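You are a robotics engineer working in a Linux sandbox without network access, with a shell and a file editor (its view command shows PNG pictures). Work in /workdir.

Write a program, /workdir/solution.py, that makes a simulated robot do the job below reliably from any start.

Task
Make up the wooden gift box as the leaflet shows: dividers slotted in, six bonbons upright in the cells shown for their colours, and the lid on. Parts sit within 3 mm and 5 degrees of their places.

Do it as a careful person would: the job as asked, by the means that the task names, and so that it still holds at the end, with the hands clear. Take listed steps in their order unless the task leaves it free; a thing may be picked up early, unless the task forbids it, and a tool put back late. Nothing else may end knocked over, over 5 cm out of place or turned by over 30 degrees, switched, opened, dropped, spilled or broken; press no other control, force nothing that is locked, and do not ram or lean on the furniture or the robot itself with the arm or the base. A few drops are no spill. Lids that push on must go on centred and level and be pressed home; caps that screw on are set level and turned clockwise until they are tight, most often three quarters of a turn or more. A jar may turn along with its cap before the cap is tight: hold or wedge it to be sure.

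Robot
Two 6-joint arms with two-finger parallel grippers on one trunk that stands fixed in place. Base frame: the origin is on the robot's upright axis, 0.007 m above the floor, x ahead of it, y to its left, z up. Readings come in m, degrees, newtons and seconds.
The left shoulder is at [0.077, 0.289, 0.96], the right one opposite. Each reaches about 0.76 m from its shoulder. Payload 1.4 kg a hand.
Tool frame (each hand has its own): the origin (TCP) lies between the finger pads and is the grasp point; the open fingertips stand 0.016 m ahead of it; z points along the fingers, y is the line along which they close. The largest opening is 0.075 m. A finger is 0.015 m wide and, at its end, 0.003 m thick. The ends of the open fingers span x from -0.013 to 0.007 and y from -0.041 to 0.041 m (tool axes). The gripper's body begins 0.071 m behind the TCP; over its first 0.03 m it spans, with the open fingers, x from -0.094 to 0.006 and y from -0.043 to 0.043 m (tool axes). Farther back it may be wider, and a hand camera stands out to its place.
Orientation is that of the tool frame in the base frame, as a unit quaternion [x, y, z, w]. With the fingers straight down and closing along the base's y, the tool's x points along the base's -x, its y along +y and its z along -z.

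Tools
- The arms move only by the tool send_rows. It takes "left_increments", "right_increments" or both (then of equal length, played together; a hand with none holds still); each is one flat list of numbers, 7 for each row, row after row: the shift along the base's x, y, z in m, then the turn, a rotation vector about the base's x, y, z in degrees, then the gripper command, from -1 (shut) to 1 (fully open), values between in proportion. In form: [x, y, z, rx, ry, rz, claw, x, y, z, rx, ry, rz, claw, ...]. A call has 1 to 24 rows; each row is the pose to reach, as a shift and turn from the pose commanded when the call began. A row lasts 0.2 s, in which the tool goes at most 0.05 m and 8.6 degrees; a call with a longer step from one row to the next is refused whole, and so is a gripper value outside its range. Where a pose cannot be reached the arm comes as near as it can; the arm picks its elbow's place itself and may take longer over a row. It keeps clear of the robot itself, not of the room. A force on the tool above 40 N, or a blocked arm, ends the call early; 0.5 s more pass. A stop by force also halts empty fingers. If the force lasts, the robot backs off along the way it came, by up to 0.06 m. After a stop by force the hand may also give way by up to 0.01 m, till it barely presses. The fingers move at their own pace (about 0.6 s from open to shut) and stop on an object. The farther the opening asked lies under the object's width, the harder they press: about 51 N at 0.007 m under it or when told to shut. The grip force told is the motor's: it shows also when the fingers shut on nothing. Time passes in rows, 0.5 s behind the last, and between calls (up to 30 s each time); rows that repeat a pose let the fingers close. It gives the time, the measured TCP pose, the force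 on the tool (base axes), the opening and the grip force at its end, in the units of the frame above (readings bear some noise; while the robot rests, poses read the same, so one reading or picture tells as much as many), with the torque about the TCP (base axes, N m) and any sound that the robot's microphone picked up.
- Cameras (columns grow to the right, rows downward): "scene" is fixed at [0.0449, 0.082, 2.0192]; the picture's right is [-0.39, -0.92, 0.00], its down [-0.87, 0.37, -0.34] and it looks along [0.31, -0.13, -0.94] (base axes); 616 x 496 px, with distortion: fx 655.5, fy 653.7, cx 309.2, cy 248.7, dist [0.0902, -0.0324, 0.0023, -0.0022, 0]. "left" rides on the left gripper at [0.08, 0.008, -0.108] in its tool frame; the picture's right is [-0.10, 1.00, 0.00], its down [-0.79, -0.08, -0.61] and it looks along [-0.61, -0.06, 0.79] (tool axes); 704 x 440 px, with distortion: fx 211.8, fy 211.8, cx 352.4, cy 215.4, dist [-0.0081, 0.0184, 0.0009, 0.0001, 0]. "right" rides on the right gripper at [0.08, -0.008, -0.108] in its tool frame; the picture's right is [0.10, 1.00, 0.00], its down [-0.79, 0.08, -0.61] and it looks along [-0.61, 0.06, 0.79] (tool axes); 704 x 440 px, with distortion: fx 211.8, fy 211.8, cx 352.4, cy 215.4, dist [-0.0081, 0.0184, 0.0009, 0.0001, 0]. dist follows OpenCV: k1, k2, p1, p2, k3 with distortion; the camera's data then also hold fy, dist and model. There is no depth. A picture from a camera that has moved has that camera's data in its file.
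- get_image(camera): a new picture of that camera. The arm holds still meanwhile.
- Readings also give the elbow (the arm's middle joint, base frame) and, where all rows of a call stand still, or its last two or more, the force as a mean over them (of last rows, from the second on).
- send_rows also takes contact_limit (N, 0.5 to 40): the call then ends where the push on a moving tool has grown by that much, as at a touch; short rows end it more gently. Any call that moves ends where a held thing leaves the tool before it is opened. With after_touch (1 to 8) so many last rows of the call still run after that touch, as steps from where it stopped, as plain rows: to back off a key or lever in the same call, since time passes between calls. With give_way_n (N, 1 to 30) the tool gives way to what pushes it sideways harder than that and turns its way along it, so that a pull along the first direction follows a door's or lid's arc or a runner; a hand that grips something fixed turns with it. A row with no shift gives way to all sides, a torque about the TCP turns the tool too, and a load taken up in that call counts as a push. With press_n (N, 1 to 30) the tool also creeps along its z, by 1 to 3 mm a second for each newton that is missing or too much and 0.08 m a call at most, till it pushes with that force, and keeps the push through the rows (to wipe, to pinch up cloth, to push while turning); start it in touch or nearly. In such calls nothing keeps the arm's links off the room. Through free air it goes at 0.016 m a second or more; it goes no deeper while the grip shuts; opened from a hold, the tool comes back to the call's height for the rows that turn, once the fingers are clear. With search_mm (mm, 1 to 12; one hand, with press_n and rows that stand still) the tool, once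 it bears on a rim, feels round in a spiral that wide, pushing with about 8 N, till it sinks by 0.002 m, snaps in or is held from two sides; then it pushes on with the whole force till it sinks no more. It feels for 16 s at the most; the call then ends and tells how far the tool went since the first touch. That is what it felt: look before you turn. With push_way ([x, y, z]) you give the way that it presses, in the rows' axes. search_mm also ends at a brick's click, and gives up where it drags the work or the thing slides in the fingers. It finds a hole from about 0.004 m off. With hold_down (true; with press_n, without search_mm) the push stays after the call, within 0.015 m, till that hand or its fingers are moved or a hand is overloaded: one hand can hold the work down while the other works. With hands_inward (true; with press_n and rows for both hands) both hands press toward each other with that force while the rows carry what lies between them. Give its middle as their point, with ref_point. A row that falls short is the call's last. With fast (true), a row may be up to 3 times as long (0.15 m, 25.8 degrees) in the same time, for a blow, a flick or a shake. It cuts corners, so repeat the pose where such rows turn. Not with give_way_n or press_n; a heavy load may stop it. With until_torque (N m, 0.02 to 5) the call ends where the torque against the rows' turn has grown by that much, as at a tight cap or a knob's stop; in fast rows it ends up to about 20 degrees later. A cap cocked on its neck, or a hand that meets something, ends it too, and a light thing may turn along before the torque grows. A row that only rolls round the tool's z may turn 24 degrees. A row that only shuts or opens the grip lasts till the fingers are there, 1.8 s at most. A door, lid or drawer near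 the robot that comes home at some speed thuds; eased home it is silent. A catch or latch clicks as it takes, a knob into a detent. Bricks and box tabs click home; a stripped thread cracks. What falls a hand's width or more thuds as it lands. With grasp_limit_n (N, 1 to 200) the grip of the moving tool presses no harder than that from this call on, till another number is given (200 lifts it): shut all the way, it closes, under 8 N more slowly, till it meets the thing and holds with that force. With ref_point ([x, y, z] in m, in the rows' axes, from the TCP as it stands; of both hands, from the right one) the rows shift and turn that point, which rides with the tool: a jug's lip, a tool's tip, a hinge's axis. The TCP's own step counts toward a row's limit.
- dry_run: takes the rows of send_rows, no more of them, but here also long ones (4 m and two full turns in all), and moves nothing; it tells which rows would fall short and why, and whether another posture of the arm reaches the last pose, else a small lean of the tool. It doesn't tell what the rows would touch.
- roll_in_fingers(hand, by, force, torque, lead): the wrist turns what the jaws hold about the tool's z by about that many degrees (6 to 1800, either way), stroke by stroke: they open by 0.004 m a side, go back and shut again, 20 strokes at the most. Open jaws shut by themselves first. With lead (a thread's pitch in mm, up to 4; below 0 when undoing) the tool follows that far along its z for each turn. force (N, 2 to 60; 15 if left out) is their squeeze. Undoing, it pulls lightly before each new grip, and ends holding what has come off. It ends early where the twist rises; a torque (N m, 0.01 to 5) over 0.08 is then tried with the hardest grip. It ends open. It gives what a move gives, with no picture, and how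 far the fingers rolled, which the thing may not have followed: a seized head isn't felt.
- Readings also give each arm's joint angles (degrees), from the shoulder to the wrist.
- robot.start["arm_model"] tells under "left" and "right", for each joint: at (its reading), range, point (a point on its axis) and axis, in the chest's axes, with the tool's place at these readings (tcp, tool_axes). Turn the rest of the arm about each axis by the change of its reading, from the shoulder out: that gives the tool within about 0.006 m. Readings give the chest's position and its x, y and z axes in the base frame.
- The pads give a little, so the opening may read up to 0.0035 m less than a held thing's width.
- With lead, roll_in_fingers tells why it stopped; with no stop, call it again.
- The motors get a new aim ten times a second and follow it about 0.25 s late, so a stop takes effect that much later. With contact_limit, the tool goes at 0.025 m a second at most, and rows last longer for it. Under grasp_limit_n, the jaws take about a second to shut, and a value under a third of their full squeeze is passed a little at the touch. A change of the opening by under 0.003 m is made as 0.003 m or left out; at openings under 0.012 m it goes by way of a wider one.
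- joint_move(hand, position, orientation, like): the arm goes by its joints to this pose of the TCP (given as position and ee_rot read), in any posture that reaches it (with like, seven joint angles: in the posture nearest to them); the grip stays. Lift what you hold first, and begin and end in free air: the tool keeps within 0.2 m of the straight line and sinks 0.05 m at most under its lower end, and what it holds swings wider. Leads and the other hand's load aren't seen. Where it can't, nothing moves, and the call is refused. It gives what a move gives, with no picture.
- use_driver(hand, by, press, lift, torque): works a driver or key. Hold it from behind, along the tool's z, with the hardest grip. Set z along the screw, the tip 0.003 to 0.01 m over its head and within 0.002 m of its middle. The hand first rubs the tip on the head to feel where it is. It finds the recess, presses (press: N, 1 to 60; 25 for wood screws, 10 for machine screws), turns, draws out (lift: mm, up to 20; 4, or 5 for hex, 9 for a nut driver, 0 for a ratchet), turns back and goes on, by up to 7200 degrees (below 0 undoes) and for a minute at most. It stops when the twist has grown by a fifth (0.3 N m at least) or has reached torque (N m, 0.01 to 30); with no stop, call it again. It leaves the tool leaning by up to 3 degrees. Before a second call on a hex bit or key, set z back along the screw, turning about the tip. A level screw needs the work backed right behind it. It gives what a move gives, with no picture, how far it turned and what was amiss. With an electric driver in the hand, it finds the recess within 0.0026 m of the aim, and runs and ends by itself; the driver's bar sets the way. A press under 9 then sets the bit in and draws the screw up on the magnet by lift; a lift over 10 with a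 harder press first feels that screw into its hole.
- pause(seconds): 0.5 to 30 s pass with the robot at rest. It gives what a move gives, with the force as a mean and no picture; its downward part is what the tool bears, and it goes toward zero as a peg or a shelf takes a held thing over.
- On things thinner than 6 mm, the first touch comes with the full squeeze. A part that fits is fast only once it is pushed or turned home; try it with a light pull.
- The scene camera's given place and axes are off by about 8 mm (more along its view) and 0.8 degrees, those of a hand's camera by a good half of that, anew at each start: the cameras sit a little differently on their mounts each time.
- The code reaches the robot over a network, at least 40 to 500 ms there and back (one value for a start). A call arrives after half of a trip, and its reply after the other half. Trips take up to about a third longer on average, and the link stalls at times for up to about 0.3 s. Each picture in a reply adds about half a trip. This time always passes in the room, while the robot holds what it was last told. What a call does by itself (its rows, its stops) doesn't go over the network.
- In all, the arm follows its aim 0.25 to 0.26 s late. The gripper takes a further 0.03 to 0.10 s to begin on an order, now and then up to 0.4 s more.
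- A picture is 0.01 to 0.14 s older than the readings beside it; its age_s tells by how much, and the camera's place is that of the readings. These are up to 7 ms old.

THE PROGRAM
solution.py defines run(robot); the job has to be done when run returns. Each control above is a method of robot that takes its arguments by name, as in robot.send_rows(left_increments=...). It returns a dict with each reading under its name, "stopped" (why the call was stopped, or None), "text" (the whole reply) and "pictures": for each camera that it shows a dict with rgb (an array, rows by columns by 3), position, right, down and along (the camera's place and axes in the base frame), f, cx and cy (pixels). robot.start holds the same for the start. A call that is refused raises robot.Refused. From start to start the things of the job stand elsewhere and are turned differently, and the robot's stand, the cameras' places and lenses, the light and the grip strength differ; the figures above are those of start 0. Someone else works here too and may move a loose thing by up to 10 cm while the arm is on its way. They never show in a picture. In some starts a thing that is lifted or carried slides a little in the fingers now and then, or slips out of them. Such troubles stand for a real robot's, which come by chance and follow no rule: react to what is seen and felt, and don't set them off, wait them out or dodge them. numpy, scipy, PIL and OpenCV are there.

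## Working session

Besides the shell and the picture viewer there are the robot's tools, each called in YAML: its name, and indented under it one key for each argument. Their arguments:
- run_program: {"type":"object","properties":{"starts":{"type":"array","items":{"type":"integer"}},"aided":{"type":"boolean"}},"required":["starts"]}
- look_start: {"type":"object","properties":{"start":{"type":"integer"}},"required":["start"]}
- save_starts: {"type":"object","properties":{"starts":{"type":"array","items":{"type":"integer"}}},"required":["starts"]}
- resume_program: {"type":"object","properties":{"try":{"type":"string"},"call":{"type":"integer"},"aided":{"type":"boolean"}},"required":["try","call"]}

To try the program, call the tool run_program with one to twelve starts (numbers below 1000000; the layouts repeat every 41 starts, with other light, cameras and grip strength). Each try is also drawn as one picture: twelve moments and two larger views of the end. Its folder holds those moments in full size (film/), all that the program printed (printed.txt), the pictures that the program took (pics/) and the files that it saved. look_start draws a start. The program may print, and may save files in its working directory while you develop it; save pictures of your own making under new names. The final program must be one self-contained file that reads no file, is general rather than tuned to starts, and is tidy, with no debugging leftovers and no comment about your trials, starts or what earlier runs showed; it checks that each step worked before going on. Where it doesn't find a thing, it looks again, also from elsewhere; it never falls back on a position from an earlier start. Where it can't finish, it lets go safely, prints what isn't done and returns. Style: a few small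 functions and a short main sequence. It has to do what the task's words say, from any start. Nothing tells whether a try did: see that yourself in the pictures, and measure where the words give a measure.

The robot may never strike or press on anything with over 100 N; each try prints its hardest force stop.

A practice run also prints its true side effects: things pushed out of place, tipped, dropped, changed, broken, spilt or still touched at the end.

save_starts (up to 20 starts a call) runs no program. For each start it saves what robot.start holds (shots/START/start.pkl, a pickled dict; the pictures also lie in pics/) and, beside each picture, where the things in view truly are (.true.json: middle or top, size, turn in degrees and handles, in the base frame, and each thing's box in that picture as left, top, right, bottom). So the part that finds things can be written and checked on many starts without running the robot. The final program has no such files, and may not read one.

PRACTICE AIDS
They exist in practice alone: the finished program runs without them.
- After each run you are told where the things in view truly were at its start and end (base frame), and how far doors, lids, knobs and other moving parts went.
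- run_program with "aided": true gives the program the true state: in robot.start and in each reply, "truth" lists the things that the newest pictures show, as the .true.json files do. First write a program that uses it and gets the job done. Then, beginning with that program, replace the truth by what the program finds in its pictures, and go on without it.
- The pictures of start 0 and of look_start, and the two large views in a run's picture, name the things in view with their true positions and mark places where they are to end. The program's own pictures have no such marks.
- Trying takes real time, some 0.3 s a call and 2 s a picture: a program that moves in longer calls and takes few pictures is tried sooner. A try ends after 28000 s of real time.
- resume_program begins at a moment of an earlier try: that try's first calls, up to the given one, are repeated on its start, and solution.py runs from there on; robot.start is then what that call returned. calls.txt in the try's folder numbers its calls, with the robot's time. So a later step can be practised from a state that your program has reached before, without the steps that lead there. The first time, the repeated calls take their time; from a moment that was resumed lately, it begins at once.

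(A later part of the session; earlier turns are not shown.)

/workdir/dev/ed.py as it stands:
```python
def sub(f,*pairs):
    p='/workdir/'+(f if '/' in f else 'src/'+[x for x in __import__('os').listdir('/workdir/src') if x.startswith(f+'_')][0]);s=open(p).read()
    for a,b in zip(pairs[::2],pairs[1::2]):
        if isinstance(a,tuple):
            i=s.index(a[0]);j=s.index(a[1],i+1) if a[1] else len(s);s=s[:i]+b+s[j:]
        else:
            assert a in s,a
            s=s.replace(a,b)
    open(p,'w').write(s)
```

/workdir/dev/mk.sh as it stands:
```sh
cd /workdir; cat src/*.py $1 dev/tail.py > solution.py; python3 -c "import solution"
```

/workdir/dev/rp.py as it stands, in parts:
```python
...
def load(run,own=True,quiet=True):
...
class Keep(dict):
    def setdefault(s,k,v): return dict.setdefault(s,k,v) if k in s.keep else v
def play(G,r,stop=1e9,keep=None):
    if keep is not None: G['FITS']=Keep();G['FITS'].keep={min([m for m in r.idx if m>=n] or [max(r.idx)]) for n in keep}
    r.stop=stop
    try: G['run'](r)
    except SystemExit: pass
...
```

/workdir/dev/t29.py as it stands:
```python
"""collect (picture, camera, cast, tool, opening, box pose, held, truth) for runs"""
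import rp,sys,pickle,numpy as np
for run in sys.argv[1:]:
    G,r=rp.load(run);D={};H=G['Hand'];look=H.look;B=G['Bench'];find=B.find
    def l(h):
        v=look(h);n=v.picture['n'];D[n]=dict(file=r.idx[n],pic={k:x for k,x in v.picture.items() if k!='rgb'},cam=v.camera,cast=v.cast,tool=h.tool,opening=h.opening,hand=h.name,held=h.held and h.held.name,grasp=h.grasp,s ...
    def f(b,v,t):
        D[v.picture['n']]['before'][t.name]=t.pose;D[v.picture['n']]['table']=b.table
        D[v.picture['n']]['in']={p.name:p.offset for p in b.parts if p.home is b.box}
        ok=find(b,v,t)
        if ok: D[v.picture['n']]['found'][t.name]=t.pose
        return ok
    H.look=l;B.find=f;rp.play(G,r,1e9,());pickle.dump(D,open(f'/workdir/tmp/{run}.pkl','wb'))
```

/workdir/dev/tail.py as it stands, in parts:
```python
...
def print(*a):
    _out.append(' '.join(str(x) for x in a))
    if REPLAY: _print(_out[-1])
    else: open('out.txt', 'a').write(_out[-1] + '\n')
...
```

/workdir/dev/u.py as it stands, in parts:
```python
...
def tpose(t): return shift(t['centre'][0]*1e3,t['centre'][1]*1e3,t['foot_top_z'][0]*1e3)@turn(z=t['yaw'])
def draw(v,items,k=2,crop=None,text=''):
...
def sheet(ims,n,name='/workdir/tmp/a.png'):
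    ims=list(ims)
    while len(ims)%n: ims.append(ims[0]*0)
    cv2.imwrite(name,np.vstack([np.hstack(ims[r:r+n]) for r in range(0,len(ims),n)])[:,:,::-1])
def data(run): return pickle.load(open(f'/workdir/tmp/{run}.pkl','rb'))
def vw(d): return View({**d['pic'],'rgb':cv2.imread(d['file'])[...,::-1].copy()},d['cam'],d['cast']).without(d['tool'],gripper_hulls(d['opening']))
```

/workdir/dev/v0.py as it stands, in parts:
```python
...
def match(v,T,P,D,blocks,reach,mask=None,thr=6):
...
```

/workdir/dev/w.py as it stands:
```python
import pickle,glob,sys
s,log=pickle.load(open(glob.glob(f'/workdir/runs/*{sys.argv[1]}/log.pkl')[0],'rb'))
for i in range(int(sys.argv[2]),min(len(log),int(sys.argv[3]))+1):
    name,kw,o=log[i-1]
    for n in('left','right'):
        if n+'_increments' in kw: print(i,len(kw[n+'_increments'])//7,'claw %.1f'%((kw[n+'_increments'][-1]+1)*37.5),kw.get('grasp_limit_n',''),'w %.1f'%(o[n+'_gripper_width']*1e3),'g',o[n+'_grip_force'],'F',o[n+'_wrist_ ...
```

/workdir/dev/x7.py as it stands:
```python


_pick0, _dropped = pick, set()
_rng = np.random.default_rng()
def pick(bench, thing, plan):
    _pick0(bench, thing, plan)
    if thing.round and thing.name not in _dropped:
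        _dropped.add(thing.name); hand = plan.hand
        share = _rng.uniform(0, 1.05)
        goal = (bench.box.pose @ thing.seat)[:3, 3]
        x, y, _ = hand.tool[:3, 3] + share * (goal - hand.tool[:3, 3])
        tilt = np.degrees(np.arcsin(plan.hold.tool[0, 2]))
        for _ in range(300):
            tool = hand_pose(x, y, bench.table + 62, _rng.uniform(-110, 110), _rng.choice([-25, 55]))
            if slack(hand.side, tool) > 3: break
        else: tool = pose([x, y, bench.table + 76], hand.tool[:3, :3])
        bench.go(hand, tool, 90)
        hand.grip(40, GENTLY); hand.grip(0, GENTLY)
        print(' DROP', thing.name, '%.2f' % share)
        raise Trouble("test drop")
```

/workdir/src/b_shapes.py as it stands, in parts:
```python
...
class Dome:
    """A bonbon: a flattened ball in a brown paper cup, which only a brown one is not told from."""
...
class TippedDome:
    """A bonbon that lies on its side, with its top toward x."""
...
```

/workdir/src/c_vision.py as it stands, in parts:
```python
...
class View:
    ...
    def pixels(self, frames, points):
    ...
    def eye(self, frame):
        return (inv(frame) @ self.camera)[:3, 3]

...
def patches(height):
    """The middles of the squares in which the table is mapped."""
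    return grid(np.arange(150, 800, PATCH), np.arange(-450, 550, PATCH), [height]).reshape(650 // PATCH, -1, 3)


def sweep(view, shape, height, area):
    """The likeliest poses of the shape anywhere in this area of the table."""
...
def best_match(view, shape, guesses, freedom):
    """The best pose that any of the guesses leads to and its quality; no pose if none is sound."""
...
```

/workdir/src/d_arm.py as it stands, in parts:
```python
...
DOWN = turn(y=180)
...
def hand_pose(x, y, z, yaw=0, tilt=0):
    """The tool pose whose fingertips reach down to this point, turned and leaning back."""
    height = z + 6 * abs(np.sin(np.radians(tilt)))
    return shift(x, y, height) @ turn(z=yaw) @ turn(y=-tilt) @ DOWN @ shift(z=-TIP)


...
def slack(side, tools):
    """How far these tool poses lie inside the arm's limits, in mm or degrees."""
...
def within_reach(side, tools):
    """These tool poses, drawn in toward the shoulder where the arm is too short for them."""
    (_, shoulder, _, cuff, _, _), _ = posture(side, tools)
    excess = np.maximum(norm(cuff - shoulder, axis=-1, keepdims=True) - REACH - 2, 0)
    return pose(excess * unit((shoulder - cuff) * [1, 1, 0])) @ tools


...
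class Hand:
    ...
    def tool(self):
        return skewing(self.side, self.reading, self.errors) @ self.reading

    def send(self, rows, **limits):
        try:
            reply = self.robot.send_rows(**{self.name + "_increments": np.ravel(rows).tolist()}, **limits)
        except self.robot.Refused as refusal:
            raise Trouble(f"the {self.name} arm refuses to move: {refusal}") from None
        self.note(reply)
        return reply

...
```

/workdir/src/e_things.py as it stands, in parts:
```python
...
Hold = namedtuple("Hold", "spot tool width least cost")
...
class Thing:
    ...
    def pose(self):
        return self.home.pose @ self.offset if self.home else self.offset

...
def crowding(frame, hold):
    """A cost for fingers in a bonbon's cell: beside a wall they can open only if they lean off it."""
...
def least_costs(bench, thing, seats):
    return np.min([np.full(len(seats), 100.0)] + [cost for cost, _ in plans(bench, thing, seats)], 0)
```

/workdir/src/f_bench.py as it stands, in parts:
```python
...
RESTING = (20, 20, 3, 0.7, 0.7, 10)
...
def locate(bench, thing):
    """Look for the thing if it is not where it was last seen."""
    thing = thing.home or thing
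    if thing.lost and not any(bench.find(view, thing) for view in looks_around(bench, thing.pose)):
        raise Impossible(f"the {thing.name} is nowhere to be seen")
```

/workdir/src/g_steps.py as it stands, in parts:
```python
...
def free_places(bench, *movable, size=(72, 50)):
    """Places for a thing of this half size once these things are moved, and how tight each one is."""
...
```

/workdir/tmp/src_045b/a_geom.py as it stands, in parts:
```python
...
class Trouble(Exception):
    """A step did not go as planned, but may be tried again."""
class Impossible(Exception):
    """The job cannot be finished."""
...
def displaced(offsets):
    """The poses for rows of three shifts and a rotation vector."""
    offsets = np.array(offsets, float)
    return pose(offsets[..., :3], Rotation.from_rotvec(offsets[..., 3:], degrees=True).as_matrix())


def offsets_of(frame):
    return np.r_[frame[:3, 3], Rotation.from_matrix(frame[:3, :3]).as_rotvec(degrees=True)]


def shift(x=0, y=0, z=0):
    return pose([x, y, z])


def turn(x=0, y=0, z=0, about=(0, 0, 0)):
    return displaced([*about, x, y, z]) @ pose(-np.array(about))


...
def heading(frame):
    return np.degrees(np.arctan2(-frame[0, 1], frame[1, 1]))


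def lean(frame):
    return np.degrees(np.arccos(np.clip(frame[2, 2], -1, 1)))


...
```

run_program:
  starts: [238,217]
  aided: true

```text
start 238: the program ran to its end; ended at 4036 s after 2760 calls; force stops 0; side effects: none; picture: runs/046_start238/film.png
truly, at the start (base frame, m): wooden gift box middle [0.339, 0.147, 0.763], turned -178.0 degrees; long divider middle [0.285, 0.333, 0.764], turned -27.0 degrees; short divider middle [0.267, 0.297, 0.764], turned -27.0 degrees; short divider middle [0.249, 0.262, 0.764], turned -27.0 degrees; brown bonbon middle [0.285, -0.06, 0.759], turned 95.0 degrees; purple bonbon middle [0.343, -0.055, 0.759], turned 95.0 degrees; green bonbon middle [0.347, -0.113, 0.759], turned 95.0 degrees; orange bonbon middle [0.4, -0.051, 0.759], turned 95.0 degrees; pink bonbon middle [0.405, -0.108, 0.759], turned 95.0 degrees; white bonbon middle [0.463, -0.104, 0.759], turned 95.0 degrees; gift box lid middle [0.47, 0.304, 0.757], turned -96.0 degrees; slat rack middle [0.267, 0.297, 0.752], turned -117.0 degrees; yellow bonbon middle [0.29, -0.118, 0.759], turned 95.0 degrees; blue bonbon middle [0.458, -0.046, 0.759], turned 95.0 degrees; gift box leaflet middle [0.678, 0.138, 0.875], turned -94.0 degrees; bonbon dish middle [0.374, -0.082, 0.747], turned -85.0 degrees
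truly, at the end (base frame, m): wooden gift box middle [0.329, 0.157, 0.763], turned -178.0 degrees; long divider middle [0.33, 0.157, 0.757], turned 2.0 degrees; short divider middle [0.308, 0.156, 0.757], turned -95.0 degrees; short divider middle [0.352, 0.158, 0.757], turned -77.0 degrees; brown bonbon middle [0.336, 0.132, 0.762], turned -113.0 degrees; purple bonbon middle [0.343, -0.055, 0.759], turned 95.0 degrees; green bonbon middle [0.371, 0.182, 0.76], turned -88.0 degrees; orange bonbon middle [0.4, -0.051, 0.759], turned 95.0 degrees; pink bonbon middle [0.405, -0.108, 0.759], turned 95.0 degrees; white bonbon middle [0.463, -0.104, 0.759], turned 95.0 degrees; gift box lid middle [0.47, 0.304, 0.757], turned -96.0 degrees; slat rack middle [0.266, 0.297, 0.752], turned -117.0 degrees; yellow bonbon middle [0.29, -0.118, 0.759], turned 95.0 degrees; bonbon dish middle [0.374, -0.082, 0.747], turned -85.0 degrees; price rail middle [0.58, 0.666, 0.769], turned 0.0 degrees; cross brace middle [0.58, 0.712, 0.774], turned 0.0 degrees
place: brown bonbon, pink bonbon, orange bonbon, white bonbon, purple bonbon, lid
END calls 2760 pics 84 t 4035.8 cpu 40

start 217: the program ran to its end; ended at 616 s after 267 calls; force stops 1, the hardest at 42 N; side effects: none; picture: runs/046_start217/film.png
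truly, at the start (base frame, m): wooden gift box middle [0.452, 0.02, 0.75], turned -96.0 degrees; long divider middle [0.315, 0.223, 0.751], turned -14.0 degrees; short divider middle [0.306, 0.184, 0.751], turned -14.0 degrees; short divider middle [0.296, 0.145, 0.751], turned -14.0 degrees; brown bonbon middle [0.359, -0.117, 0.747], turned 70.0 degrees; purple bonbon middle [0.414, -0.136, 0.747], turned 70.0 degrees; green bonbon middle [0.394, -0.191, 0.747], turned 70.0 degrees; orange bonbon middle [0.468, -0.155, 0.747], turned 70.0 degrees; pink bonbon middle [0.449, -0.21, 0.747], turned 70.0 degrees; white bonbon middle [0.504, -0.229, 0.747], turned 70.0 degrees; gift box lid middle [0.555, 0.221, 0.744], turned 91.0 degrees; yellow bonbon middle [0.34, -0.171, 0.747], turned 70.0 degrees; bonbon dish middle [0.431, -0.173, 0.734], turned -110.0 degrees; slat rack middle [0.306, 0.184, 0.739], turned -104.0 degrees; blue bonbon middle [0.523, -0.175, 0.747], turned 70.0 degrees; gift box leaflet middle [0.744, -0.036, 0.863], turned -96.0 degrees
truly, at the end (base frame, m): wooden gift box middle [0.385, 0.04, 0.75], turned -72.0 degrees; long divider middle [0.385, 0.041, 0.744], turned -72.0 degrees; short divider middle [0.392, 0.019, 0.744], turned 19.0 degrees; short divider middle [0.373, 0.079, 0.753], turned 11.0 degrees; brown bonbon middle [0.359, -0.117, 0.747], turned 70.0 degrees; purple bonbon middle [0.414, -0.136, 0.747], turned 70.0 degrees; green bonbon middle [0.394, -0.191, 0.747], turned 70.0 degrees; orange bonbon middle [0.468, -0.155, 0.747], turned 70.0 degrees; pink bonbon middle [0.449, -0.21, 0.747], turned 70.0 degrees; white bonbon middle [0.504, -0.229, 0.747], turned 70.0 degrees; gift box lid middle [0.555, 0.221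, 0.744], turned 91.0 degrees; slat rack middle [0.306, 0.184, 0.739], turned -104.0 degrees; yellow bonbon middle [0.34, -0.171, 0.747], turned 70.0 degrees; bonbon dish middle [0.431, -0.173, 0.734], turned -110.0 degrees; blue bonbon middle [0.523, -0.175, 0.747], turned 70.0 degrees; price rail middle [0.647, 0.551, 0.756], turned -4.0 degrees
bonbon, brown bonbon, pink bonbon, orange bonbon, white bonbon, purple bonbon, lid
END calls 267 pics 102 t 616.0 cpu 34
```

```bash
cd /workdir; grep -v '^  #' runs/046_start238/out.txt | cut -c1-170 | awk 'NR>8' | uniq -c -f2 | head -30; echo; grep -v '^  #' runs/046_start217/out.txt | cut -c1-150 | awk 'NR>7' | head -40
```

```text
      1  DROP green bonbon 0.33
      1 Trying again: test drop
      1  BACK #120
      1  SEEK #131 gr [367 -13] None ['0.59', '0.39'] ('T', [401, 94, 757], 88)
      1  SEEK #141 gr [417 113] ('ti', [406, 102, -160], '') ['0.65', '0.92'] ('T', [401, 94, 757], 88)
      1  CARRY tipped bonbon [ 406  102 -160] [330  40 149]
      1  PICK #141 tipped bonbon right at [406.2 102.6 738.8] tilt -0 yaw 109 to yaw -87 roll 0
      1  SEEK #169 gr [333  44] ('ti', [333, 45, 149], '') ['0.59', '0.83'] ('T', [326, 38, 757], 88)
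      1  PICK #169 tipped bonbon right at [333.1  45.5 736.3] tilt -38 yaw -31 to yaw -177 roll 0
      1  SEEK #194 gr [329  44] ('gr', [349, 36, 0], '') ['1.00', '0.00'] ('T', [344, 29, 755], 0)
      1  PICK #194 green bonbon left at [349.3  36.9 736.8] tilt 15 yaw -0 to yaw 3 roll 8
      1  SEAT #224 green bonbon 2.0 [-1.7  1. ] T[-1.6  1.1 -0.5] 0 0.98
      1  SEAT #227 long divider 0.0 [ 0. -0. -0. -0. -0. -0.] T[0. 0. 0.] 0 0.00
      1  SEAT #229 short divider 0.3 [ 0.  -0.   0.   0.  -0.  -0.3] T[-0.8  0.2  0. ] 0 0.00
      1  SEAT #232 short divider 0.3 [-0.   0.  -0.  -0.   0.   0.2] T[-0.2 -0.2  0. ] 0 0.00
      1  SEAT #234 green bonbon 2.1 [-1.8  0.9] T[-1.6  1.1 -0.5] 0 0.98
      1  PICK #234 brown bonbon left at [294.2 -54.8 740.1] tilt 10 yaw -29 to yaw -87 roll 0
      1  DROP brown bonbon 0.72
      1 Trying again: test drop
      1  BACK #248
      1    #251 TEXT ["left hand out of reach, approached as far as the arm can: row 16 (row 16: the arm would meet the robot's body; short by 0.002 m and 7.0 degrees)", "left jo
      1    #252 TEXT ["left hand out of reach, approached as far as the arm can: row 2 (row 2: the arm would meet the robot's body; short by 0.001 m and 3.0 degrees)", "left join
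     22    #253 TEXT ["left hand out of reach, approached as far as the arm can: row 3 (row 3: the arm would meet the robot's body; short by 0.002 m and 5.0 degrees)", "left join
      1    #275 TEXT ["left hand out of reach, approached as far as the arm can: row 3 (row 3: the arm would meet the robot's body; short by 0.001 m and 5.0 degrees)", "left join
      7    #276 TEXT ["left hand out of reach, approached as far as the arm can: row 3 (row 3: the arm would meet the robot's body; short by 0.002 m and 5.0 degrees)", "left join
      1    #283 TEXT ["left hand out of reach, approached as far as the arm can: row 3 (row 3: the arm would meet the robot's body; short by 0.001 m and 5.0 degrees)", "left join
      5    #284 TEXT ["left hand out of reach, approached as far as the arm can: row 3 (row 3: the arm would meet the robot's body; short by 0.002 m and 5.0 degrees)", "left join
      1    #289 TEXT ["left hand out of reach, approached as far as the arm can: row 3 (row 3: the arm would meet the robot's body; short by 0.001 m and 5.0 degrees)", "left join
     11    #290 TEXT ["left hand out of reach, approached as far as the arm can: row 3 (row 3: the arm would meet the robot's body; short by 0.002 m and 5.0 degrees)", "left join
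      1    #301 TEXT ["left hand out of reach, approached as far as the arm can: row 3 (row 3: the arm would meet the robot's body; short by 0.001 m and 5.0 degrees)", "left join

 SQUARED #75 [ 0.5 -0.2  0.3 -0.4  0.1 -0.4]
 SEAT #99 short divider 0.3 [ 0.  -0.   0.  -0.   0.   0.2] T[0.6 1.1 0. ] 0 0.00
 SEAT #103 long divider 0.0 [ 0.  0. -0.  0. -0.  0.] T[-1.  -0.1  0. ] 0 0.00
 SEAT #107 short divider 0.3 [ 0.  -0.   0.   0.   0.   0.3] T[0.6 1.1 0. ] 0 0.00
 PICK #107 short divider left at [279.6 149.  739.4] tilt 10 yaw -13 to yaw -6 roll 0
   #117 TEXT ["left joints allow a turn about the tool's z of: [140.0, -90.0]", 'stopped in row 13 (left hand): the held thing left the tool; the comm
Trying again: the left hand was stopped: stopped in row 13 (left hand): the held thing left the tool; the commanded pose is now the measured one
 BACK #117
 PICK #122 short divider left at [378.9  85.  728.3] tilt 20 yaw -9 to yaw -6 roll 0
   #127 TEXT ["left joints allow a turn about the tool's z of: [150.0, -90.0]", 'stops so far: 1, the hardest at 42 N', 'stopped in row 19 (left hand)
Trying again: the left hand was stopped: stopped in row 19 (left hand): the force on the tool passed its limit at 42 N (the readings are from after th
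 BACK #127
 PICK #128 short divider left at [362.7  91.2 730.8] tilt 20 yaw -8 to yaw -6 roll 0
Trying again: the short divider has slid in the fingers
 BACK #144
   #151 TEXT ["left joints allow a turn about the tool's z of: [130.0, -120.0]", 'stops so far: 1, the hardest at 42 N', "stopped in row 9 (left hand)
 SQUARED #154 [ 4.  -0.4  4.9 -0.5 -2.8  0.4]
Trying again: the short divider has slid in the fingers
 BACK #165
   #174 TEXT ["left joints allow a turn about the tool's z of: [130.0, -120.0]", 'stops so far: 1, the hardest at 42 N', "stopped in row 8 (left hand)
 SQUARED #177 [ 2.  -0.3  6.6 -0.9 -0.7 -0. ]
Trying again: the short divider has slid in the fingers
 BACK #188
   #197 TEXT ["left joints allow a turn about the tool's z of: [130.0, -120.0]", 'stops so far: 1, the hardest at 42 N', "stopped in row 9 (left hand)
 SQUARED #200 [ 1.7 -0.3  6.6 -1.2 -0.  -0.1]
Trying again: the short divider has slid in the fingers
 BACK #211
   #220 TEXT ["left joints allow a turn about the tool's z of: [130.0, -10.0]", 'stops so far: 1, the hardest at 42 N', "stopped in row 9 (left hand):
 SQUARED #223 [ 1.5 -0.3  6.7 -1.   0.5 -0.3]
Trying again: the short divider has slid in the fingers
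 BACK #232
   #241 TEXT ["left joints allow a turn about the tool's z of: [130.0, -120.0]", 'stops so far: 1, the hardest at 42 N', "stopped in row 8 (left hand)
 SQUARED #244 [ 2.  -0.3  6.6 -0.9 -0.5 -0.3]
Trying again: the short divider has slid in the fingers
 BACK #257
Stopping, as a step went wrong too often. Not in place: short divider, green bonbon, brown bonbon, pink bonbon, orange bonbon, white bonbon, purple bo
   #262 TEXT ["left joints allow a turn about the tool's z of: [140.0, -100.0]", 'stops so far: 1, the hardest at 42 N', "stopped in row 11 (left hand
END calls 267 pics 102 t 616.0 cpu 34
```

```bash
cd /workdir && python3 dev/w.py 046_start217 113 120; dev/s 046_start217 107 116; cat > dev/tr.py <<'E'
import pickle,glob,sys
s,log=pickle.load(open(glob.glob(f'/workdir/runs/*{sys.argv[1]}/log.pkl')[0],'rb'));last=None
for i,(n,kw,r) in enumerate(log,1):
    if n=='get_image' and int(sys.argv[2])<=i<=int(sys.argv[3]):
        o=[(t['name'][:2],*[round(c*1e3) for c in t['centre']],int(t['yaw']),t['tilt']) for t in r['truth'] if any(k in t['name'] for k in sys.argv[4:])]
        if o!=last and o: print(i,*o)
        last=o
E
python3 dev/tr.py 046_start217 110 146 short wooden; RAW=1 V='(1.1,(60,0,660,330),2)' python3 dev/rp.py 046_start217 122 131
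```

```text
113 17 claw 19.0  w 18.9 g 0.1 F [0.2, 0.6, 1.5] z 770.7
115 3 claw 0.0 200 w 1.9 g 53.0 F [-1.0, 0.9, 0.0] z 770.0
116 7 claw 0.0  w 1.9 g 53.3 F [0.3, 0.6, -2.5] z 783.6
117 16 claw 0.0  w 0.0 g 40.7 F [-0.6, 0.2, 0.2] z 815.4
118 3 claw 0.0 200 w 0.0 g 41.4 F [-0.3, 0.0, -0.3] z 815.3
119 15 claw 0.0  w 0.0 g 40.6 F [1.9, -1.8, 0.6] z 938.9
 #107 box [5.9 -7.7 54.0 2.1 14.7 -15.9] q 0.99 F [2 -2 0] z 1.4
 SEAT #107 short divider 0.3 [0.0 -0.0 0.0 0.0 0.0 0.3] T[0.6 1.1 0.0] 0 0.00
 PICK #107 short divider left at [279.6 149.0 739.4] tilt 10 yaw -13 to yaw -6 roll 0
 #111 short divider [-0.1 1.3 24.5 0.2 0.1 0.7] q 0.99 F [0 0 1] z 13.3
 #114 short divider [0.4 -0.3 0.7 0.3 0.6 0.2] q 0.98 F [0 1 2] z 13.6
111 ('wo', 447, 26, 750, -97, 0) ('sh', 445, 5, 744, -6, 0) ('sh', 296, 146, 751, -14, 0)
120 ('wo', 447, 26, 750, -97, 0) ('sh', 445, 5, 744, -6, 0) ('sh', 384, 86, 765, -9, 41)
125 ('wo', 447, 26, 750, -97, 0) ('sh', 445, 5, 744, -6, 0) ('sh', 371, 87, 760, -9, 32)
131 ('wo', 449, 26, 750, -97, 0) ('sh', 446, 4, 744, -7, 0) ('sh', 371, 87, 760, -9, 32)
136 ('wo', 452, 23, 750, -99, 0) ('sh', 449, 2, 744, -8, 0) ('sh', 371, 87, 760, -9, 32)
138 ('wo', 453, 23, 750, -99, 0) ('sh', 449, 1, 744, -8, 0) ('sh', 371, 87, 760, -9, 32)
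140 ('wo', 453, 23, 750, -99, 0) ('sh', 450, 1, 744, -8, 0) ('sh', 371, 87, 760, -9, 32)
144 ('wo', 453, 23, 750, -99, 0) ('sh', 450, 1, 744, -8, 0) ('sh', 440, 47, 811, -7, 30)
```

View /workdir/tmp/a.png

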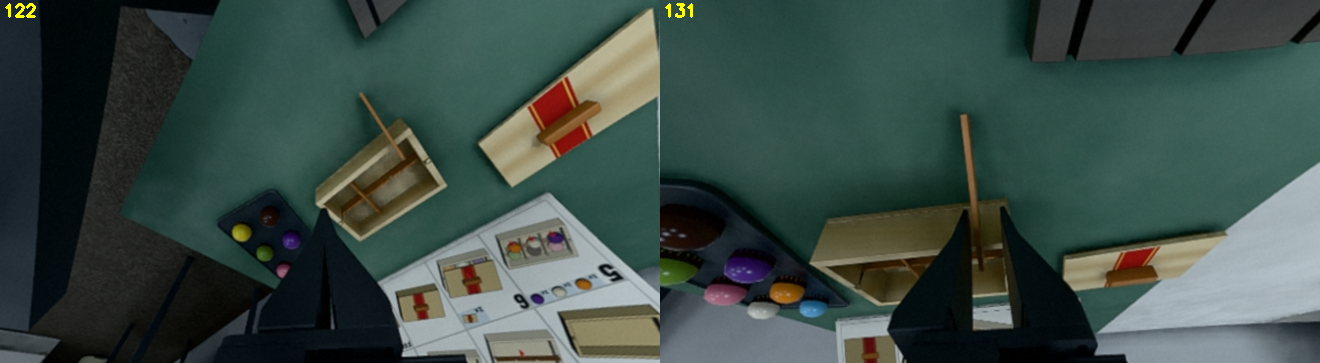

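```bash
cd /workdir && cat > dev/t88.py <<'E'
import sys,glob,re,numpy as np
R={}
for d in sorted(sum([glob.glob(f'/workdir/runs/{a}*') for a in sys.argv[1:]],[])):
    try: L=open(d+'/out.txt').read().split('\n')
    except Exception: continue
    seen=True
    for l in L:
        m=re.match(r' PICK #(\d+) (\w+) (\w+)?',l)
        if m: cur='bonbon' if 'bonbon' in l else m.group(2);seen=False
        m=re.match(r'  #(\d+) \[(.*?)\] T\[(.*?)\] (\d+) q .* slid \[(.*?)\] F\S+ w(\S+)',l)
        if m and not seen:
            e=np.array(m.group(2).split(),float);t=np.array(m.group(3).split(),float);s=np.array(m.group(5).split(),float);tilt=int(m.group(4));seen=True
            if t[2]>12 and tilt<60: R.setdefault(cur,[]).append((t[2]-e[2]+s[1],t[0]-e[0],tilt-np.hypot(e[3],e[4]),d[14:].replace('start','')+'#'+m.group(1)))
for k,v in R.items():
    a=np.array([x[:3] for x in v]);m=np.median(a,0);print(k,len(v),m.round(1),(1.48*np.median(abs(a-m),0)).round(1))
    print('   ',' '.join('%s(%.0f,%.0f,%.0f)'%(x[3],*x[:3]) for x in v if (abs(np.array(x[:3])-m)>((3.5,4,4) if k=='bonbon' else (2.5,3.5,2.5))).any()))
E
python3 dev/t88.py 02 03 04; grep -c "left the tool" runs/0[012]*/out.txt | grep -v ':0' | tr '\n' ' '; ls runs | wc -l
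```

```text
long 86 [ 0.6 -0.1 -0.1] [0.7 0.4 0.4]
    044_221#33(-10,7,-2)
short 180 [ 0.5 -0.5  0.1] [0.9 0.6 0.5]
    046_217#156(22,-9,28)
bonbon 523 [-0.1  0.2  0.2] [1.2 0.9 0.7]
    020_69#168(4,-2,0) 020_69#226(4,1,2) 020_69#262(4,0,-1) 020_73#200(-4,1,9) 020_77#172(4,0,0) 029_100#160(4,0,1) 029_104#152(5,0,1) 032_104#150(4,-2,1) 032_132#118(-1,-7,-1) 034_178#120(1,-9,1) 036_183#139(4,2,0) 036_202#119(-7,10,0) 040_213#283(4,1,-0) 044_216#162(-1,-7,0) 044_216#204(7,0,45) 044_223#238(-9,10,-1) 045_241#242(-2,2,4) 045_241#351(4,2,-0)
lid 60 [ 0.3 -0.1  0.1] [1.  0.6 0.4]
    025_90#427(-6,-3,-1) 044_221#376(-8,3,-0) 045_234#411(3,-0,0)
box 1 [-0.1 -0.1 -0.1] [0. 0. 0.]
    
runs/020_start44/out.txt:3 runs/020_start54/out.txt:2 runs/020_start77/out.txt:2 runs/021_start77/out.txt:3 runs/022_start57/out.txt:9 runs/022_start62/out.txt:2 runs/023_start57/out.txt:5 runs/023_start62/out.txt:6 runs/024_start44/out.txt:2 runs/024_start62/out.txt:1 runs/029_start104/out.txt:2 151
```

```bash
cd /workdir/dev && python3 - <<'E'
from ed import sub
sub('d',('        aims = list(within_reach','\n    def allow_for_lag'),'''        aims, shortfall = within_reach(self.side, pose(-self.sag) @ aims), np.zeros(6)
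        for some in np.array_split(aims, (len(aims) + 23) // 24):
            some = some @ displaced(np.linspace(shortfall, 0, len(some)))
            turns = Rotation.from_matrix((some @ inv(self.command))[:, :3, :3]).as_rotvec(degrees=True)
            rows = np.c_[(some - self.command)[:, :3, 3] / 1000, turns, [self.claw] * len(some)]
            reply = self.send(rows, **limits)
            self.command = self.reading if reply["stopped"] or "out of reach" in reply["text"] else some[-1]
            shortfall = offsets_of(inv(some[-1]) @ self.command)
            if reply["stopped"]:
                raise Trouble(f"the {self.name} hand was stopped: {reply['stopped']}")
''')
E
cd ..; grep -v 'TEXT' runs/046_start238/out.txt | sed -n '/DROP brown/,$p' | cut -c1-130 | head -34; python3 dev/tr.py 046_start238 248 2690 short brown
```

```text
 DROP brown bonbon 0.72
Trying again: test drop
 BACK #248
 SEEK #2749 br [325 113] None ['0.41', '0.58'] ('T', [336, 132, 762], 88)
  #2754 box [ -1.   27.1  49.4  -8.3   7.  105. ] q 0.98 F [0 1 0] z 1.1
  #2756 box [37.6 22.6 49.  -4.7  8.7 60.8] q 0.99 F [-2  1  0] z 0.6
  #2758 box [56.2 -7.3 47.1 -1.  10.2 15.8] q 1.00 F [ 2 -2 -1] z 0.6
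 SEEK #2758 br [333 143] ('ti', [340, 143, -86], 'boxed') ['0.66', '0.75'] ('T', [336, 132, 762], 88)
Stopping, as there is no room to stand up a tipped bonbon. Not in place: brown bonbon, pink bonbon, orange bonbon, white bonbon, p
END calls 2760 pics 84 t 4035.8 cpu 40
```

```bash
cd /workdir; python3 dev/tr.py 046_start238 230 2760 short brown wooden; V='(1.5,(120,0,580,300),2)' python3 dev/rp.py 046_start238 2754 2758; python3 - <<'E'
import pickle
s,log=pickle.load(open('/workdir/runs/046_start238/log.pkl','rb'))
for i in (250,251,260,500,1000,2000,2700,2735,2740,2742,2744): print(i,log[i][2].get('left_position'),log[i][2].get('left_wrist_force'))
E
```

```text
232 ('wo', 329, 157, 763, -178, 0) ('sh', 307, 157, 757, -88, 0) ('sh', 351, 158, 757, -88, 0) ('br', 285, -60, 759, 95, 0)
2743 ('wo', 329, 157, 763, -178, 0) ('sh', 308, 156, 757, -95, 0) ('sh', 352, 158, 757, -77, 0) ('br', 336, 132, 762, -113, 88)
250 [0.311, 0.1237, 0.8191] [-1.5, 2.1, -0.3]
251 [0.311, 0.1237, 0.8191] [-0.4, 1.2, 1.6]
260 [0.311, 0.1237, 0.8191] [-0.8, 1.6, -0.1]
500 [0.3111, 0.1235, 0.8192] [-0.4, 0.7, 0.1]
1000 [0.3112, 0.1241, 0.819] [-0.9, 1.1, 0.1]
2000 [0.3127, 0.1241, 0.8195] [-1.5, 0.9, -0.4]
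2700 [0.3163, 0.1256, 0.8192] [-1.4, 1.5, 1.2]
2735 [0.3151, 0.127, 0.8184] [-1.1, 0.6, 0.5]
2740 [0.3296, 0.1444, 0.8186] [-1.4, 0.1, 0.5]
2742 None None
2744 None None
```

View /workdir/tmp/a.png

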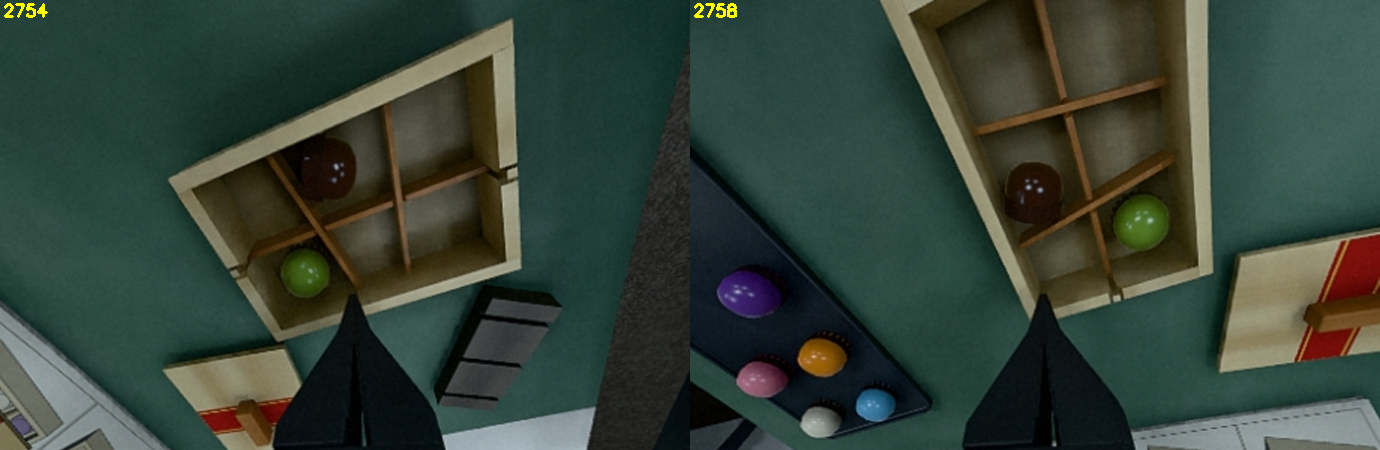

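```bash
cd /workdir/dev; cat > t89.py <<'E'
import rp,numpy as np
G,r=rp.load('046_start238');su=G['stand_up']
def hook(b,t):
    if r.n<2000: return su(b,t)
    globals().update({k:v for k,v in G.items() if k not in('print','r')})
    print(offsets_of(t.offset));places,costs=free_places(b,size=(20,20));print(len(places),(least_costs(b,t,places)<100).sum())
    for h in t.holds:
        c=crowding(t.offset,h)
        if c<np.inf: print(round(heading(h.tool)),round(lean(h.tool@DOWN)),c,[(slack(s,t.pose@h.tool).round(),slack(s,shift(z=45)@t.pose@h.tool).round()) for s in (1,-1)],crowding(t.seat,h))
    raise SystemExit
G['stand_up']=hook;rp.play(G,r,1e9,())
E
python3 t89.py
```

```text
[  6.7 -23.1   5.    0.   -0.  -90. ]
13136 0
```

```bash
cd /workdir/dev; python3 - <<'E'
from ed import sub
sub('e',('    spot = pose(place) @ shift','\n\ndef strain'),'''    tips = pose(place) @ turn(z=yaw)
    return [Hold(tips @ shift(z=4), tips @ turn(x=roll) @ hand_pose(0, 0, 0, 0, tilt), width,
                 least or 0.9 * width - 1.9, cost + ((tilt - best_tilt) / 10) ** 2) for tilt in tilts]
''')
sub('g','''    locate(bench, part)
    if least_costs''','''    if part.kind == "divider" and part.lost:
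        raise Impossible(f"the {part.name} has fallen, and only an upright one can be taken")
    locate(bench, part)
    if least_costs''')
E
sh mk.sh dev/x7.py
```

```text
(no output)
```

run_program:
  starts: [238,235,242]
  aided: true

```text
start 238: the program ran to its end; ended at 923 s after 370 calls; force stops 0; side effects: none; picture: runs/047_start238/film.png
truly, at the start (base frame, m): wooden gift box middle [0.339, 0.147, 0.763], turned -178.0 degrees; long divider middle [0.285, 0.333, 0.764], turned -27.0 degrees; short divider middle [0.267, 0.297, 0.764], turned -27.0 degrees; short divider middle [0.249, 0.262, 0.764], turned -27.0 degrees; brown bonbon middle [0.285, -0.06, 0.759], turned 95.0 degrees; purple bonbon middle [0.343, -0.055, 0.759], turned 95.0 degrees; green bonbon middle [0.347, -0.113, 0.759], turned 95.0 degrees; orange bonbon middle [0.4, -0.051, 0.759], turned 95.0 degrees; pink bonbon middle [0.405, -0.108, 0.759], turned 95.0 degrees; white bonbon middle [0.463, -0.104, 0.759], turned 95.0 degrees; gift box lid middle [0.47, 0.304, 0.757], turned -96.0 degrees; slat rack middle [0.267, 0.297, 0.752], turned -117.0 degrees; yellow bonbon middle [0.29, -0.118, 0.759], turned 95.0 degrees; blue bonbon middle [0.458, -0.046, 0.759], turned 95.0 degrees; gift box leaflet middle [0.678, 0.138, 0.875], turned -94.0 degrees; bonbon dish middle [0.374, -0.082, 0.747], turned -85.0 degrees
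truly, at the end (base frame, m): wooden gift box middle [0.331, 0.156, 0.763], turned -179.0 degrees; long divider middle [0.331, 0.156, 0.757], turned 2.0 degrees; short divider middle [0.309, 0.156, 0.757], turned -89.0 degrees; short divider middle [0.354, 0.157, 0.757], turned -89.0 degrees; brown bonbon middle [0.331, 0.176, 0.76], turned 142.0 degrees; purple bonbon middle [0.338, -0.053, 0.759], turned 92.0 degrees; green bonbon middle [0.374, 0.18, 0.76], turned 120.0 degrees; orange bonbon middle [0.403, -0.049, 0.759], turned 93.0 degrees; pink bonbon middle [0.256, 0.036, 0.757], turned -15.0 degrees; white bonbon middle [0.463, -0.104, 0.759], turned 95.0 degrees; gift box lid middle [0.47, 0.304, 0.757], turned -96.0 degrees; slat rack middle [0.267, 0.298, 0.752], turned -117.0 degrees; yellow bonbon middle [0.289, -0.119, 0.759], turned 95.0 degrees; bonbon dish middle [0.374, -0.082, 0.747], turned -85.0 degrees; price rail middle [0.58, 0.666, 0.769], turned 0.0 degrees; cross brace middle [0.58, 0.712, 0.774], turned 0.0 degrees
 often. Not in place: pink bonbon, orange bonbon, white bonbon, purple bonbon, lid
END calls 370 pics 114 t 923.1 cpu 43

start 235: the program ran to its end; ended at 1427 s after 613 calls; force stops 1, the hardest at 40 N; side effects: none; picture: runs/047_start235/film.png
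truly, at the start (base frame, m): wooden gift box middle [0.393, 0.025, 0.759], turned 18.0 degrees; long divider middle [0.289, 0.292, 0.76], turned -6.0 degrees; short divider middle [0.285, 0.252, 0.76], turned -6.0 degrees; short divider middle [0.281, 0.212, 0.76], turned -6.0 degrees; brown bonbon middle [0.273, -0.135, 0.756], turned 91.0 degrees; purple bonbon middle [0.331, -0.133, 0.756], turned 91.0 degrees; green bonbon middle [0.332, -0.191, 0.756], turned 91.0 degrees; orange bonbon middle [0.389, -0.132, 0.756], turned 91.0 degrees; pink bonbon middle [0.39, -0.19, 0.756], turned 91.0 degrees; white bonbon middle [0.448, -0.189, 0.756], turned 91.0 degrees; gift box lid middle [0.459, 0.282, 0.753], turned -121.0 degrees; bonbon dish middle [0.361, -0.162, 0.743], turned -89.0 degrees; yellow bonbon middle [0.274, -0.193, 0.756], turned 91.0 degrees; blue bonbon middle [0.447, -0.131, 0.756], turned 91.0 degrees; slat rack middle [0.285, 0.252, 0.748], turned -96.0 degrees; gift box leaflet middle [0.681, 0.058, 0.872], turned -90.0 degrees
truly, at the end (base frame, m): wooden gift box middle [0.382, 0.032, 0.759], turned 17.0 degrees; long divider middle [0.381, 0.032, 0.753], turned 17.0 degrees; short divider middle [0.36, 0.026, 0.753], turned -73.0 degrees; short divider middle [0.403, 0.039, 0.753], turned -73.0 degrees; brown bonbon middle [0.375, 0.053, 0.757], turned 115.0 degrees; purple bonbon middle [0.338, -0.076, 0.754], turned -141.0 degrees; green bonbon middle [0.419, 0.067, 0.757], turned 169.0 degrees; orange bonbon middle [0.429, 0.023, 0.757], turned -14.0 degrees; pink bonbon middle [0.333, 0.043, 0.757], turned 68.0 degrees; white bonbon middle [0.388, 0.012, 0.757], turned -151.0 degrees; gift box lid middle [0.459, 0.282, 0.753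], turned -121.0 degrees; slat rack middle [0.285, 0.251, 0.748], turned -96.0 degrees; yellow bonbon middle [0.274, -0.193, 0.756], turned 91.0 degrees; bonbon dish middle [0.361, -0.162, 0.743], turned -89.0 degrees; blue bonbon middle [0.447, -0.131, 0.756], turned 91.0 degrees; price rail middle [0.569, 0.624, 0.765], turned 2.0 degrees
ing, as the purple bonbon is nowhere to be seen. Not in place: purple bonbon, lid
END calls 613 pics 184 t 1427.0 cpu 55

start 242: the program ran to its end; ended at 536 s after 227 calls; force stops 0; side effects: none; picture: runs/047_start242/film.png
truly, at the start (base frame, m): wooden gift box middle [0.409, -0.071, 0.762], turned -41.0 degrees; long divider middle [0.53, 0.154, 0.763], turned 0.0 degrees; short divider middle [0.53, 0.114, 0.763], turned 0.0 degrees; short divider middle [0.531, 0.074, 0.763], turned 0.0 degrees; brown bonbon middle [0.36, -0.238, 0.758], turned 85.0 degrees; purple bonbon middle [0.418, -0.243, 0.758], turned 85.0 degrees; green bonbon middle [0.412, -0.301, 0.758], turned 85.0 degrees; orange bonbon middle [0.476, -0.249, 0.758], turned 85.0 degrees; pink bonbon middle [0.47, -0.306, 0.758], turned 85.0 degrees; white bonbon middle [0.528, -0.312, 0.758], turned 85.0 degrees; gift box lid middle [0.61, -0.077, 0.756], turned 67.0 degrees; yellow bonbon middle [0.355, -0.296, 0.758], turned 85.0 degrees; bonbon dish middle [0.444, -0.275, 0.746], turned -95.0 degrees; slat rack middle [0.53, 0.114, 0.751], turned -90.0 degrees
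truly, at the end (base frame, m): wooden gift box middle [0.374, -0.085, 0.762], turned 46.0 degrees; long divider middle [0.374, -0.084, 0.756], turned -134.0 degrees; short divider middle [0.39, -0.068, 0.756], turned -45.0 degrees; short divider middle [0.359, -0.1, 0.756], turned -44.0 degrees; brown bonbon middle [0.36, -0.238, 0.758], turned 85.0 degrees; purple bonbon middle [0.418, -0.243, 0.758], turned 85.0 degrees; green bonbon middle [0.354, -0.131, 0.759], turned 36.0 degrees; orange bonbon middle [0.476, -0.249, 0.758], turned 85.0 degrees; pink bonbon middle [0.47, -0.306, 0.758], turned 85.0 degrees; white bonbon middle [0.528, -0.312, 0.758], turned 85.0 degrees; gift box lid middle [0.61, -0.077, 0.756], turned 67.0 degrees; yellow bonbon middle [0.355, -0.296, 0.758], turned 85.0 degrees; bonbon dish middle [0.444, -0.275, 0.746], turned -95.0 degrees; blue bonbon middle [0.533, -0.254, 0.758], turned 85.0 degrees; slat rack middle [0.531, 0.113, 0.751], turned -90.0 degrees
 bonbon, brown bonbon, pink bonbon, orange bonbon, white bonbon, purple bonbon, lid
END calls 227 pics 78 t 535.9 cpu 37
```

```bash
cd /workdir; cat > dev/d <<'E'
#!/bin/sh
# drop-test report
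for f in /workdir/runs/$1*/out.txt; do echo "== $(basename $(dirname $f))"
sed -n '/DROP/,$p' $f | grep -v '^  #\|BACK\|test drop\|SEAT' | sed "s/ bonbon//; s/Trying again: the/!/; s/TEXT.*stopped in row/stop/; s/TEXT.*out of reach.*row [0-9]*:/reach/; s/[][',()]//g; s/  */ /g; s/\([0-9]\)\.[0-9] /\1 /g" | cut -c1-100; done
E
chmod +x dev/d; dev/d 047
```

```text
== 047_start235
 DROP green 0.10
 SEEK #124 gr 339 -175 gr 339 -185 0 1.00 0.00 T 336 -184 756 0
 PICK #124 green right at 339 -185 742 tilt 15 yaw -0 to yaw 17 roll 8
 PICK #160 brown left at 275 -135 737 tilt 15 yaw -57 to yaw -73 roll 0
 DROP brown 0.98
 SEEK #179 br 381 42 br 378 52 17 boxed 1.00 0.00 T 376 52 757 0
 PICK #179 brown left at 378 52 741 tilt 15 yaw -73 to yaw -73 roll 0
 PICK #209 brown left at 374 55 741 tilt 15 yaw -73 to yaw -73 roll 0
 PICK #248 pink right at 393 -191 737 tilt 15 yaw 5 to yaw 17 roll 8
 DROP pink 0.38
 SEEK #268 pi 362 -99 pi 353 -113 0 1.00 0.00 T 351 -113 758 10
 PICK #268 pink right at 353 -113 745 tilt 15 yaw 15 to yaw 17 roll 8
 PICK #309 orange left at 392 -133 737 tilt 15 yaw 3 to yaw 17 roll -8
 DROP orange 0.41
 SEEK #341 or 524 -106 ti 529 -104 -115 0.57 0.92 T 525 -105 754 88
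 SEEK #341 or 408 -74 ti 529 -104 -115 0.57 0.92 T 525 -105 754 88
 CARRY tipped 529 -104 -115 250 -40 -75
 PICK #341 tipped right at 529 -104 736. tilt -10 yaw 65 to yaw -163 roll 0
 SEEK #365 or 250 -38 ti 247 -39 -76 0.65 0.91 T 247 -36 754 88
 PICK #365 tipped right at 247 -39 738 tilt -38 yaw 103 to yaw -163 roll 0
 SEEK #396 or 248 -36 or 242 -12 0 0.98 0.00 T 242 -9 752 0
 PICK #396 orange left at 242 -12 738 tilt 10 yaw -60 to yaw 17 roll -8
 PICK #450 white right at 451 -189. 737 tilt 15 yaw 3 to yaw 107 roll 0
 DROP white 0.01
 SEEK #472 wh 454 -185 wh 462 -183 0 1.00 0.00 T 459 -183 756 0
 PICK #472 white right at 462 -183 740 tilt 15 yaw -0 to yaw 107 roll 0
 PICK #529 purple right at 334 -135. 737 tilt 15 yaw 5 to yaw 18 roll -8
 DROP purple 0.64
 SEEK #556 pu 341 -41 None 0.52 0.68 T 338 -76 754 111
 SEEK #567 pu 347 -2 None 0.35 0.39 T 338 -76 754 111
 #584 stop 20 left hand: the force on the tool passed its limit at 40 N the readings are from after 
! left hand was stopped: stopped in row 20 left hand: the force on the tool passed its limit at 40 N
 SEEK #590 pu 702 269 None 0.73 0.79 T 338 -76 754 111
Stopping as the purple is nowhere to be seen. Not in place: purple bonbon lid
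END calls 613 pics 184 t 1427 cpu 55
== 047_start238
 DROP green 0.02
 SEEK #128 gr 358 -109 gr 365 -117 0 1.00 0.00 T 356 -123 759 0
 PICK #128 green left at 365 -117 741 tilt 15 yaw -45 to yaw 2 roll 8
 PICK #164 brown left at 293 -56 740 tilt 10 yaw -29 to yaw -88 roll 0
 DROP brown 0.11
 SEEK #181 br 291 -35 br 286 -43 0 0.87 0.00 T 280 -48 759 0
 PICK #181 brown left at 286 -43 746 tilt 15 yaw -45 to yaw -88 roll 0
 PICK #220 pink right at 416 -102 740 tilt 10 yaw 1 to yaw 2 roll 8
 DROP pink 0.17
 SEEK #249 pi 399 -50 None 1.00 0.65 T 317 -97 761 88
 SEEK #253 pi 327 -92 ti 326 -91 89 0.50 0.89 T 317 -97 761 88
 CARRY tipped 326 -91 89 260 40 75
 PICK #253 tipped left at 326 -91 740 tilt -10 yaw -91 to yaw -178 roll 0
 SEEK #279 pi 262 39 ti 262 40 73 0.63 0.92 T 256 36 757 88
 PICK #279 tipped left at 262 40 738 tilt -38 yaw -106 to yaw -178 roll 0
! tipped is not where it was
 SEEK #292 pi 261 37 ti 262 41 73 0.63 0.93 T 256 36 757 88
 PICK #292 tipped left at 262 41 738 tilt -38 yaw -106 to yaw -178 roll 0
! tipped is not where it was
 SEEK #304 pi 262 37 ti 262 40 73 0.65 0.91 T 256 36 757 88
 PICK #304 tipped left at 262 40 738 tilt -38 yaw -106 to yaw -178 roll 0
! tipped is not where it was
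 SEEK #315 pi 262 38 ti 262 40 73 0.59 0.90 T 256 36 757 88
 PICK #315 tipped left at 262 40 737 tilt -38 yaw -106 to yaw -178 roll 0
! tipped is not where it was
 SEEK #326 pi 261 37 ti 262 40 73 0.59 0.91 T 256 36 757 88
 PICK #326 tipped left at 262 40 738 tilt -38 yaw -106 to yaw -178 roll 0
! tipped is not where it was
 SEEK #337 pi 262 38 ti 262 41 73 0.56 0.91 T 256 36 757 88
 PICK #337 tipped left at 262 41. 738 tilt -38 yaw -106 to yaw -178 roll 0
! tipped is not where it was
 SEEK #348 pi 262 37 ti 264 38 0 0.57 0.63 T 256 36 757 88
 CARRY tipped 264 38 0 360 280 105
 PICK #348 tipped left at 264 38 737 tilt -0 yaw -90 to yaw -88 roll 0
! tipped is not where it was
 SEEK #358 pi 261 39 ti 262 41 73 0.57 0.91 T 256 36 757 88
 PICK #358 tipped left at 262 41 738 tilt -38 yaw -106 to yaw -178 roll 0
! tipped is not where it was
Stopping as a step went wrong too often. Not in place: pink orange bonbon white bonbon purple bonbon
END calls 370 pics 114 t 923 cpu 43
== 047_start242
 DROP green 1.01
 SEEK #159 gr 365 -138 None 0.59 0.52 T 354 -131 759 180
 SEEK #167 gr 334 -98 None 0.46 0.39 T 354 -131 759 180
 SEEK #174 gr 397 -98 None 0.48 0.22 T 354 -131 759 180
 SEEK #181 gr 364 -66 None 0.48 0.52 T 354 -131 759 180
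 SEEK #193 gr 428 -66 None 0.46 0.49 T 354 -131 759 180
 SEEK #203 gr 395 -35 None 0.35 0.39 T 354 -131 759 180
Stopping as the green is nowhere to be seen. Not in place: green bonbon brown bonbon pink bonbon ora
END calls 227 pics 78 t 535 cpu 37
```

```bash
cd /workdir/dev; python3 t29.py 047_start238 047_start242 & python3 t29.py 047_start235; wait; cat > t90.py <<'E'
"""crops round a thing's true place: RUN:name:n,n,.."""
from u import *
ims=[]
for run,name,ns in [a.split(':') for a in sys.argv[1:]]:
    D=data(run)
    for n in ns.split(','):
        n=min(m for m in D if m>=int(n));d=D[n];v=vw(d)
        t=[t for m in sorted(D,key=lambda m:abs(m-n)) for t in D[m]['truth'] if name in t['name']][0]
        m=min([m for m in D if 'box' in D[m]['found'] and any(x['name']=='wooden gift box' for x in D[m]['truth'])],key=lambda m:abs(m-n))
        tb=[x for x in D[m]['truth'] if x['name']=='wooden gift box'][0];c=np.array(t['centre'])*1e3+D[m]['found']['box'][:3,3]-tpose(tb)[:3,3]
        area=np.uint8(norm(patches(0)[...,:2]-c[:2],axis=-1)<40);R=[]
        for s in (Dome(name),TippedDome(name)): R.append((s,*best_match(v,s,sweep(v,s,D[m]['table']+2,area),RESTING)))
        v.picture['rgb']=(255*(v.picture['rgb']/255.)**.7).astype(np.uint8)
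        im=draw(v,[(s,F,col) for (s,F,q),col in zip(R,((255,0,255),(0,255,0)))],3)
        x,y=np.clip(v.pixels(np.eye(4),[c])[0].astype(int)-50,0,[604,340])*3;im=im[y:y+300,x:x+300].copy()
        cv2.putText(im,'%d t%d %.2f %.2f'%(n,t['tilt'],R[0][2],R[1][2]),(3,16),0,.55,(255,255,0),2);ims.append(im)
sheet(ims,5)
E
python3 t90.py 047_start238:pink:283,249 047_start235:purple:551,554,556 047_start242:green:153,156,158,166,172
```

```text
Traceback (most recent call last):
  File "/workdir/dev/t90.py", line 7, in <module>
    n=min(m for m in D if m>=int(n));d=D[n];v=vw(d)
ValueError: min() iterable argument is empty
```

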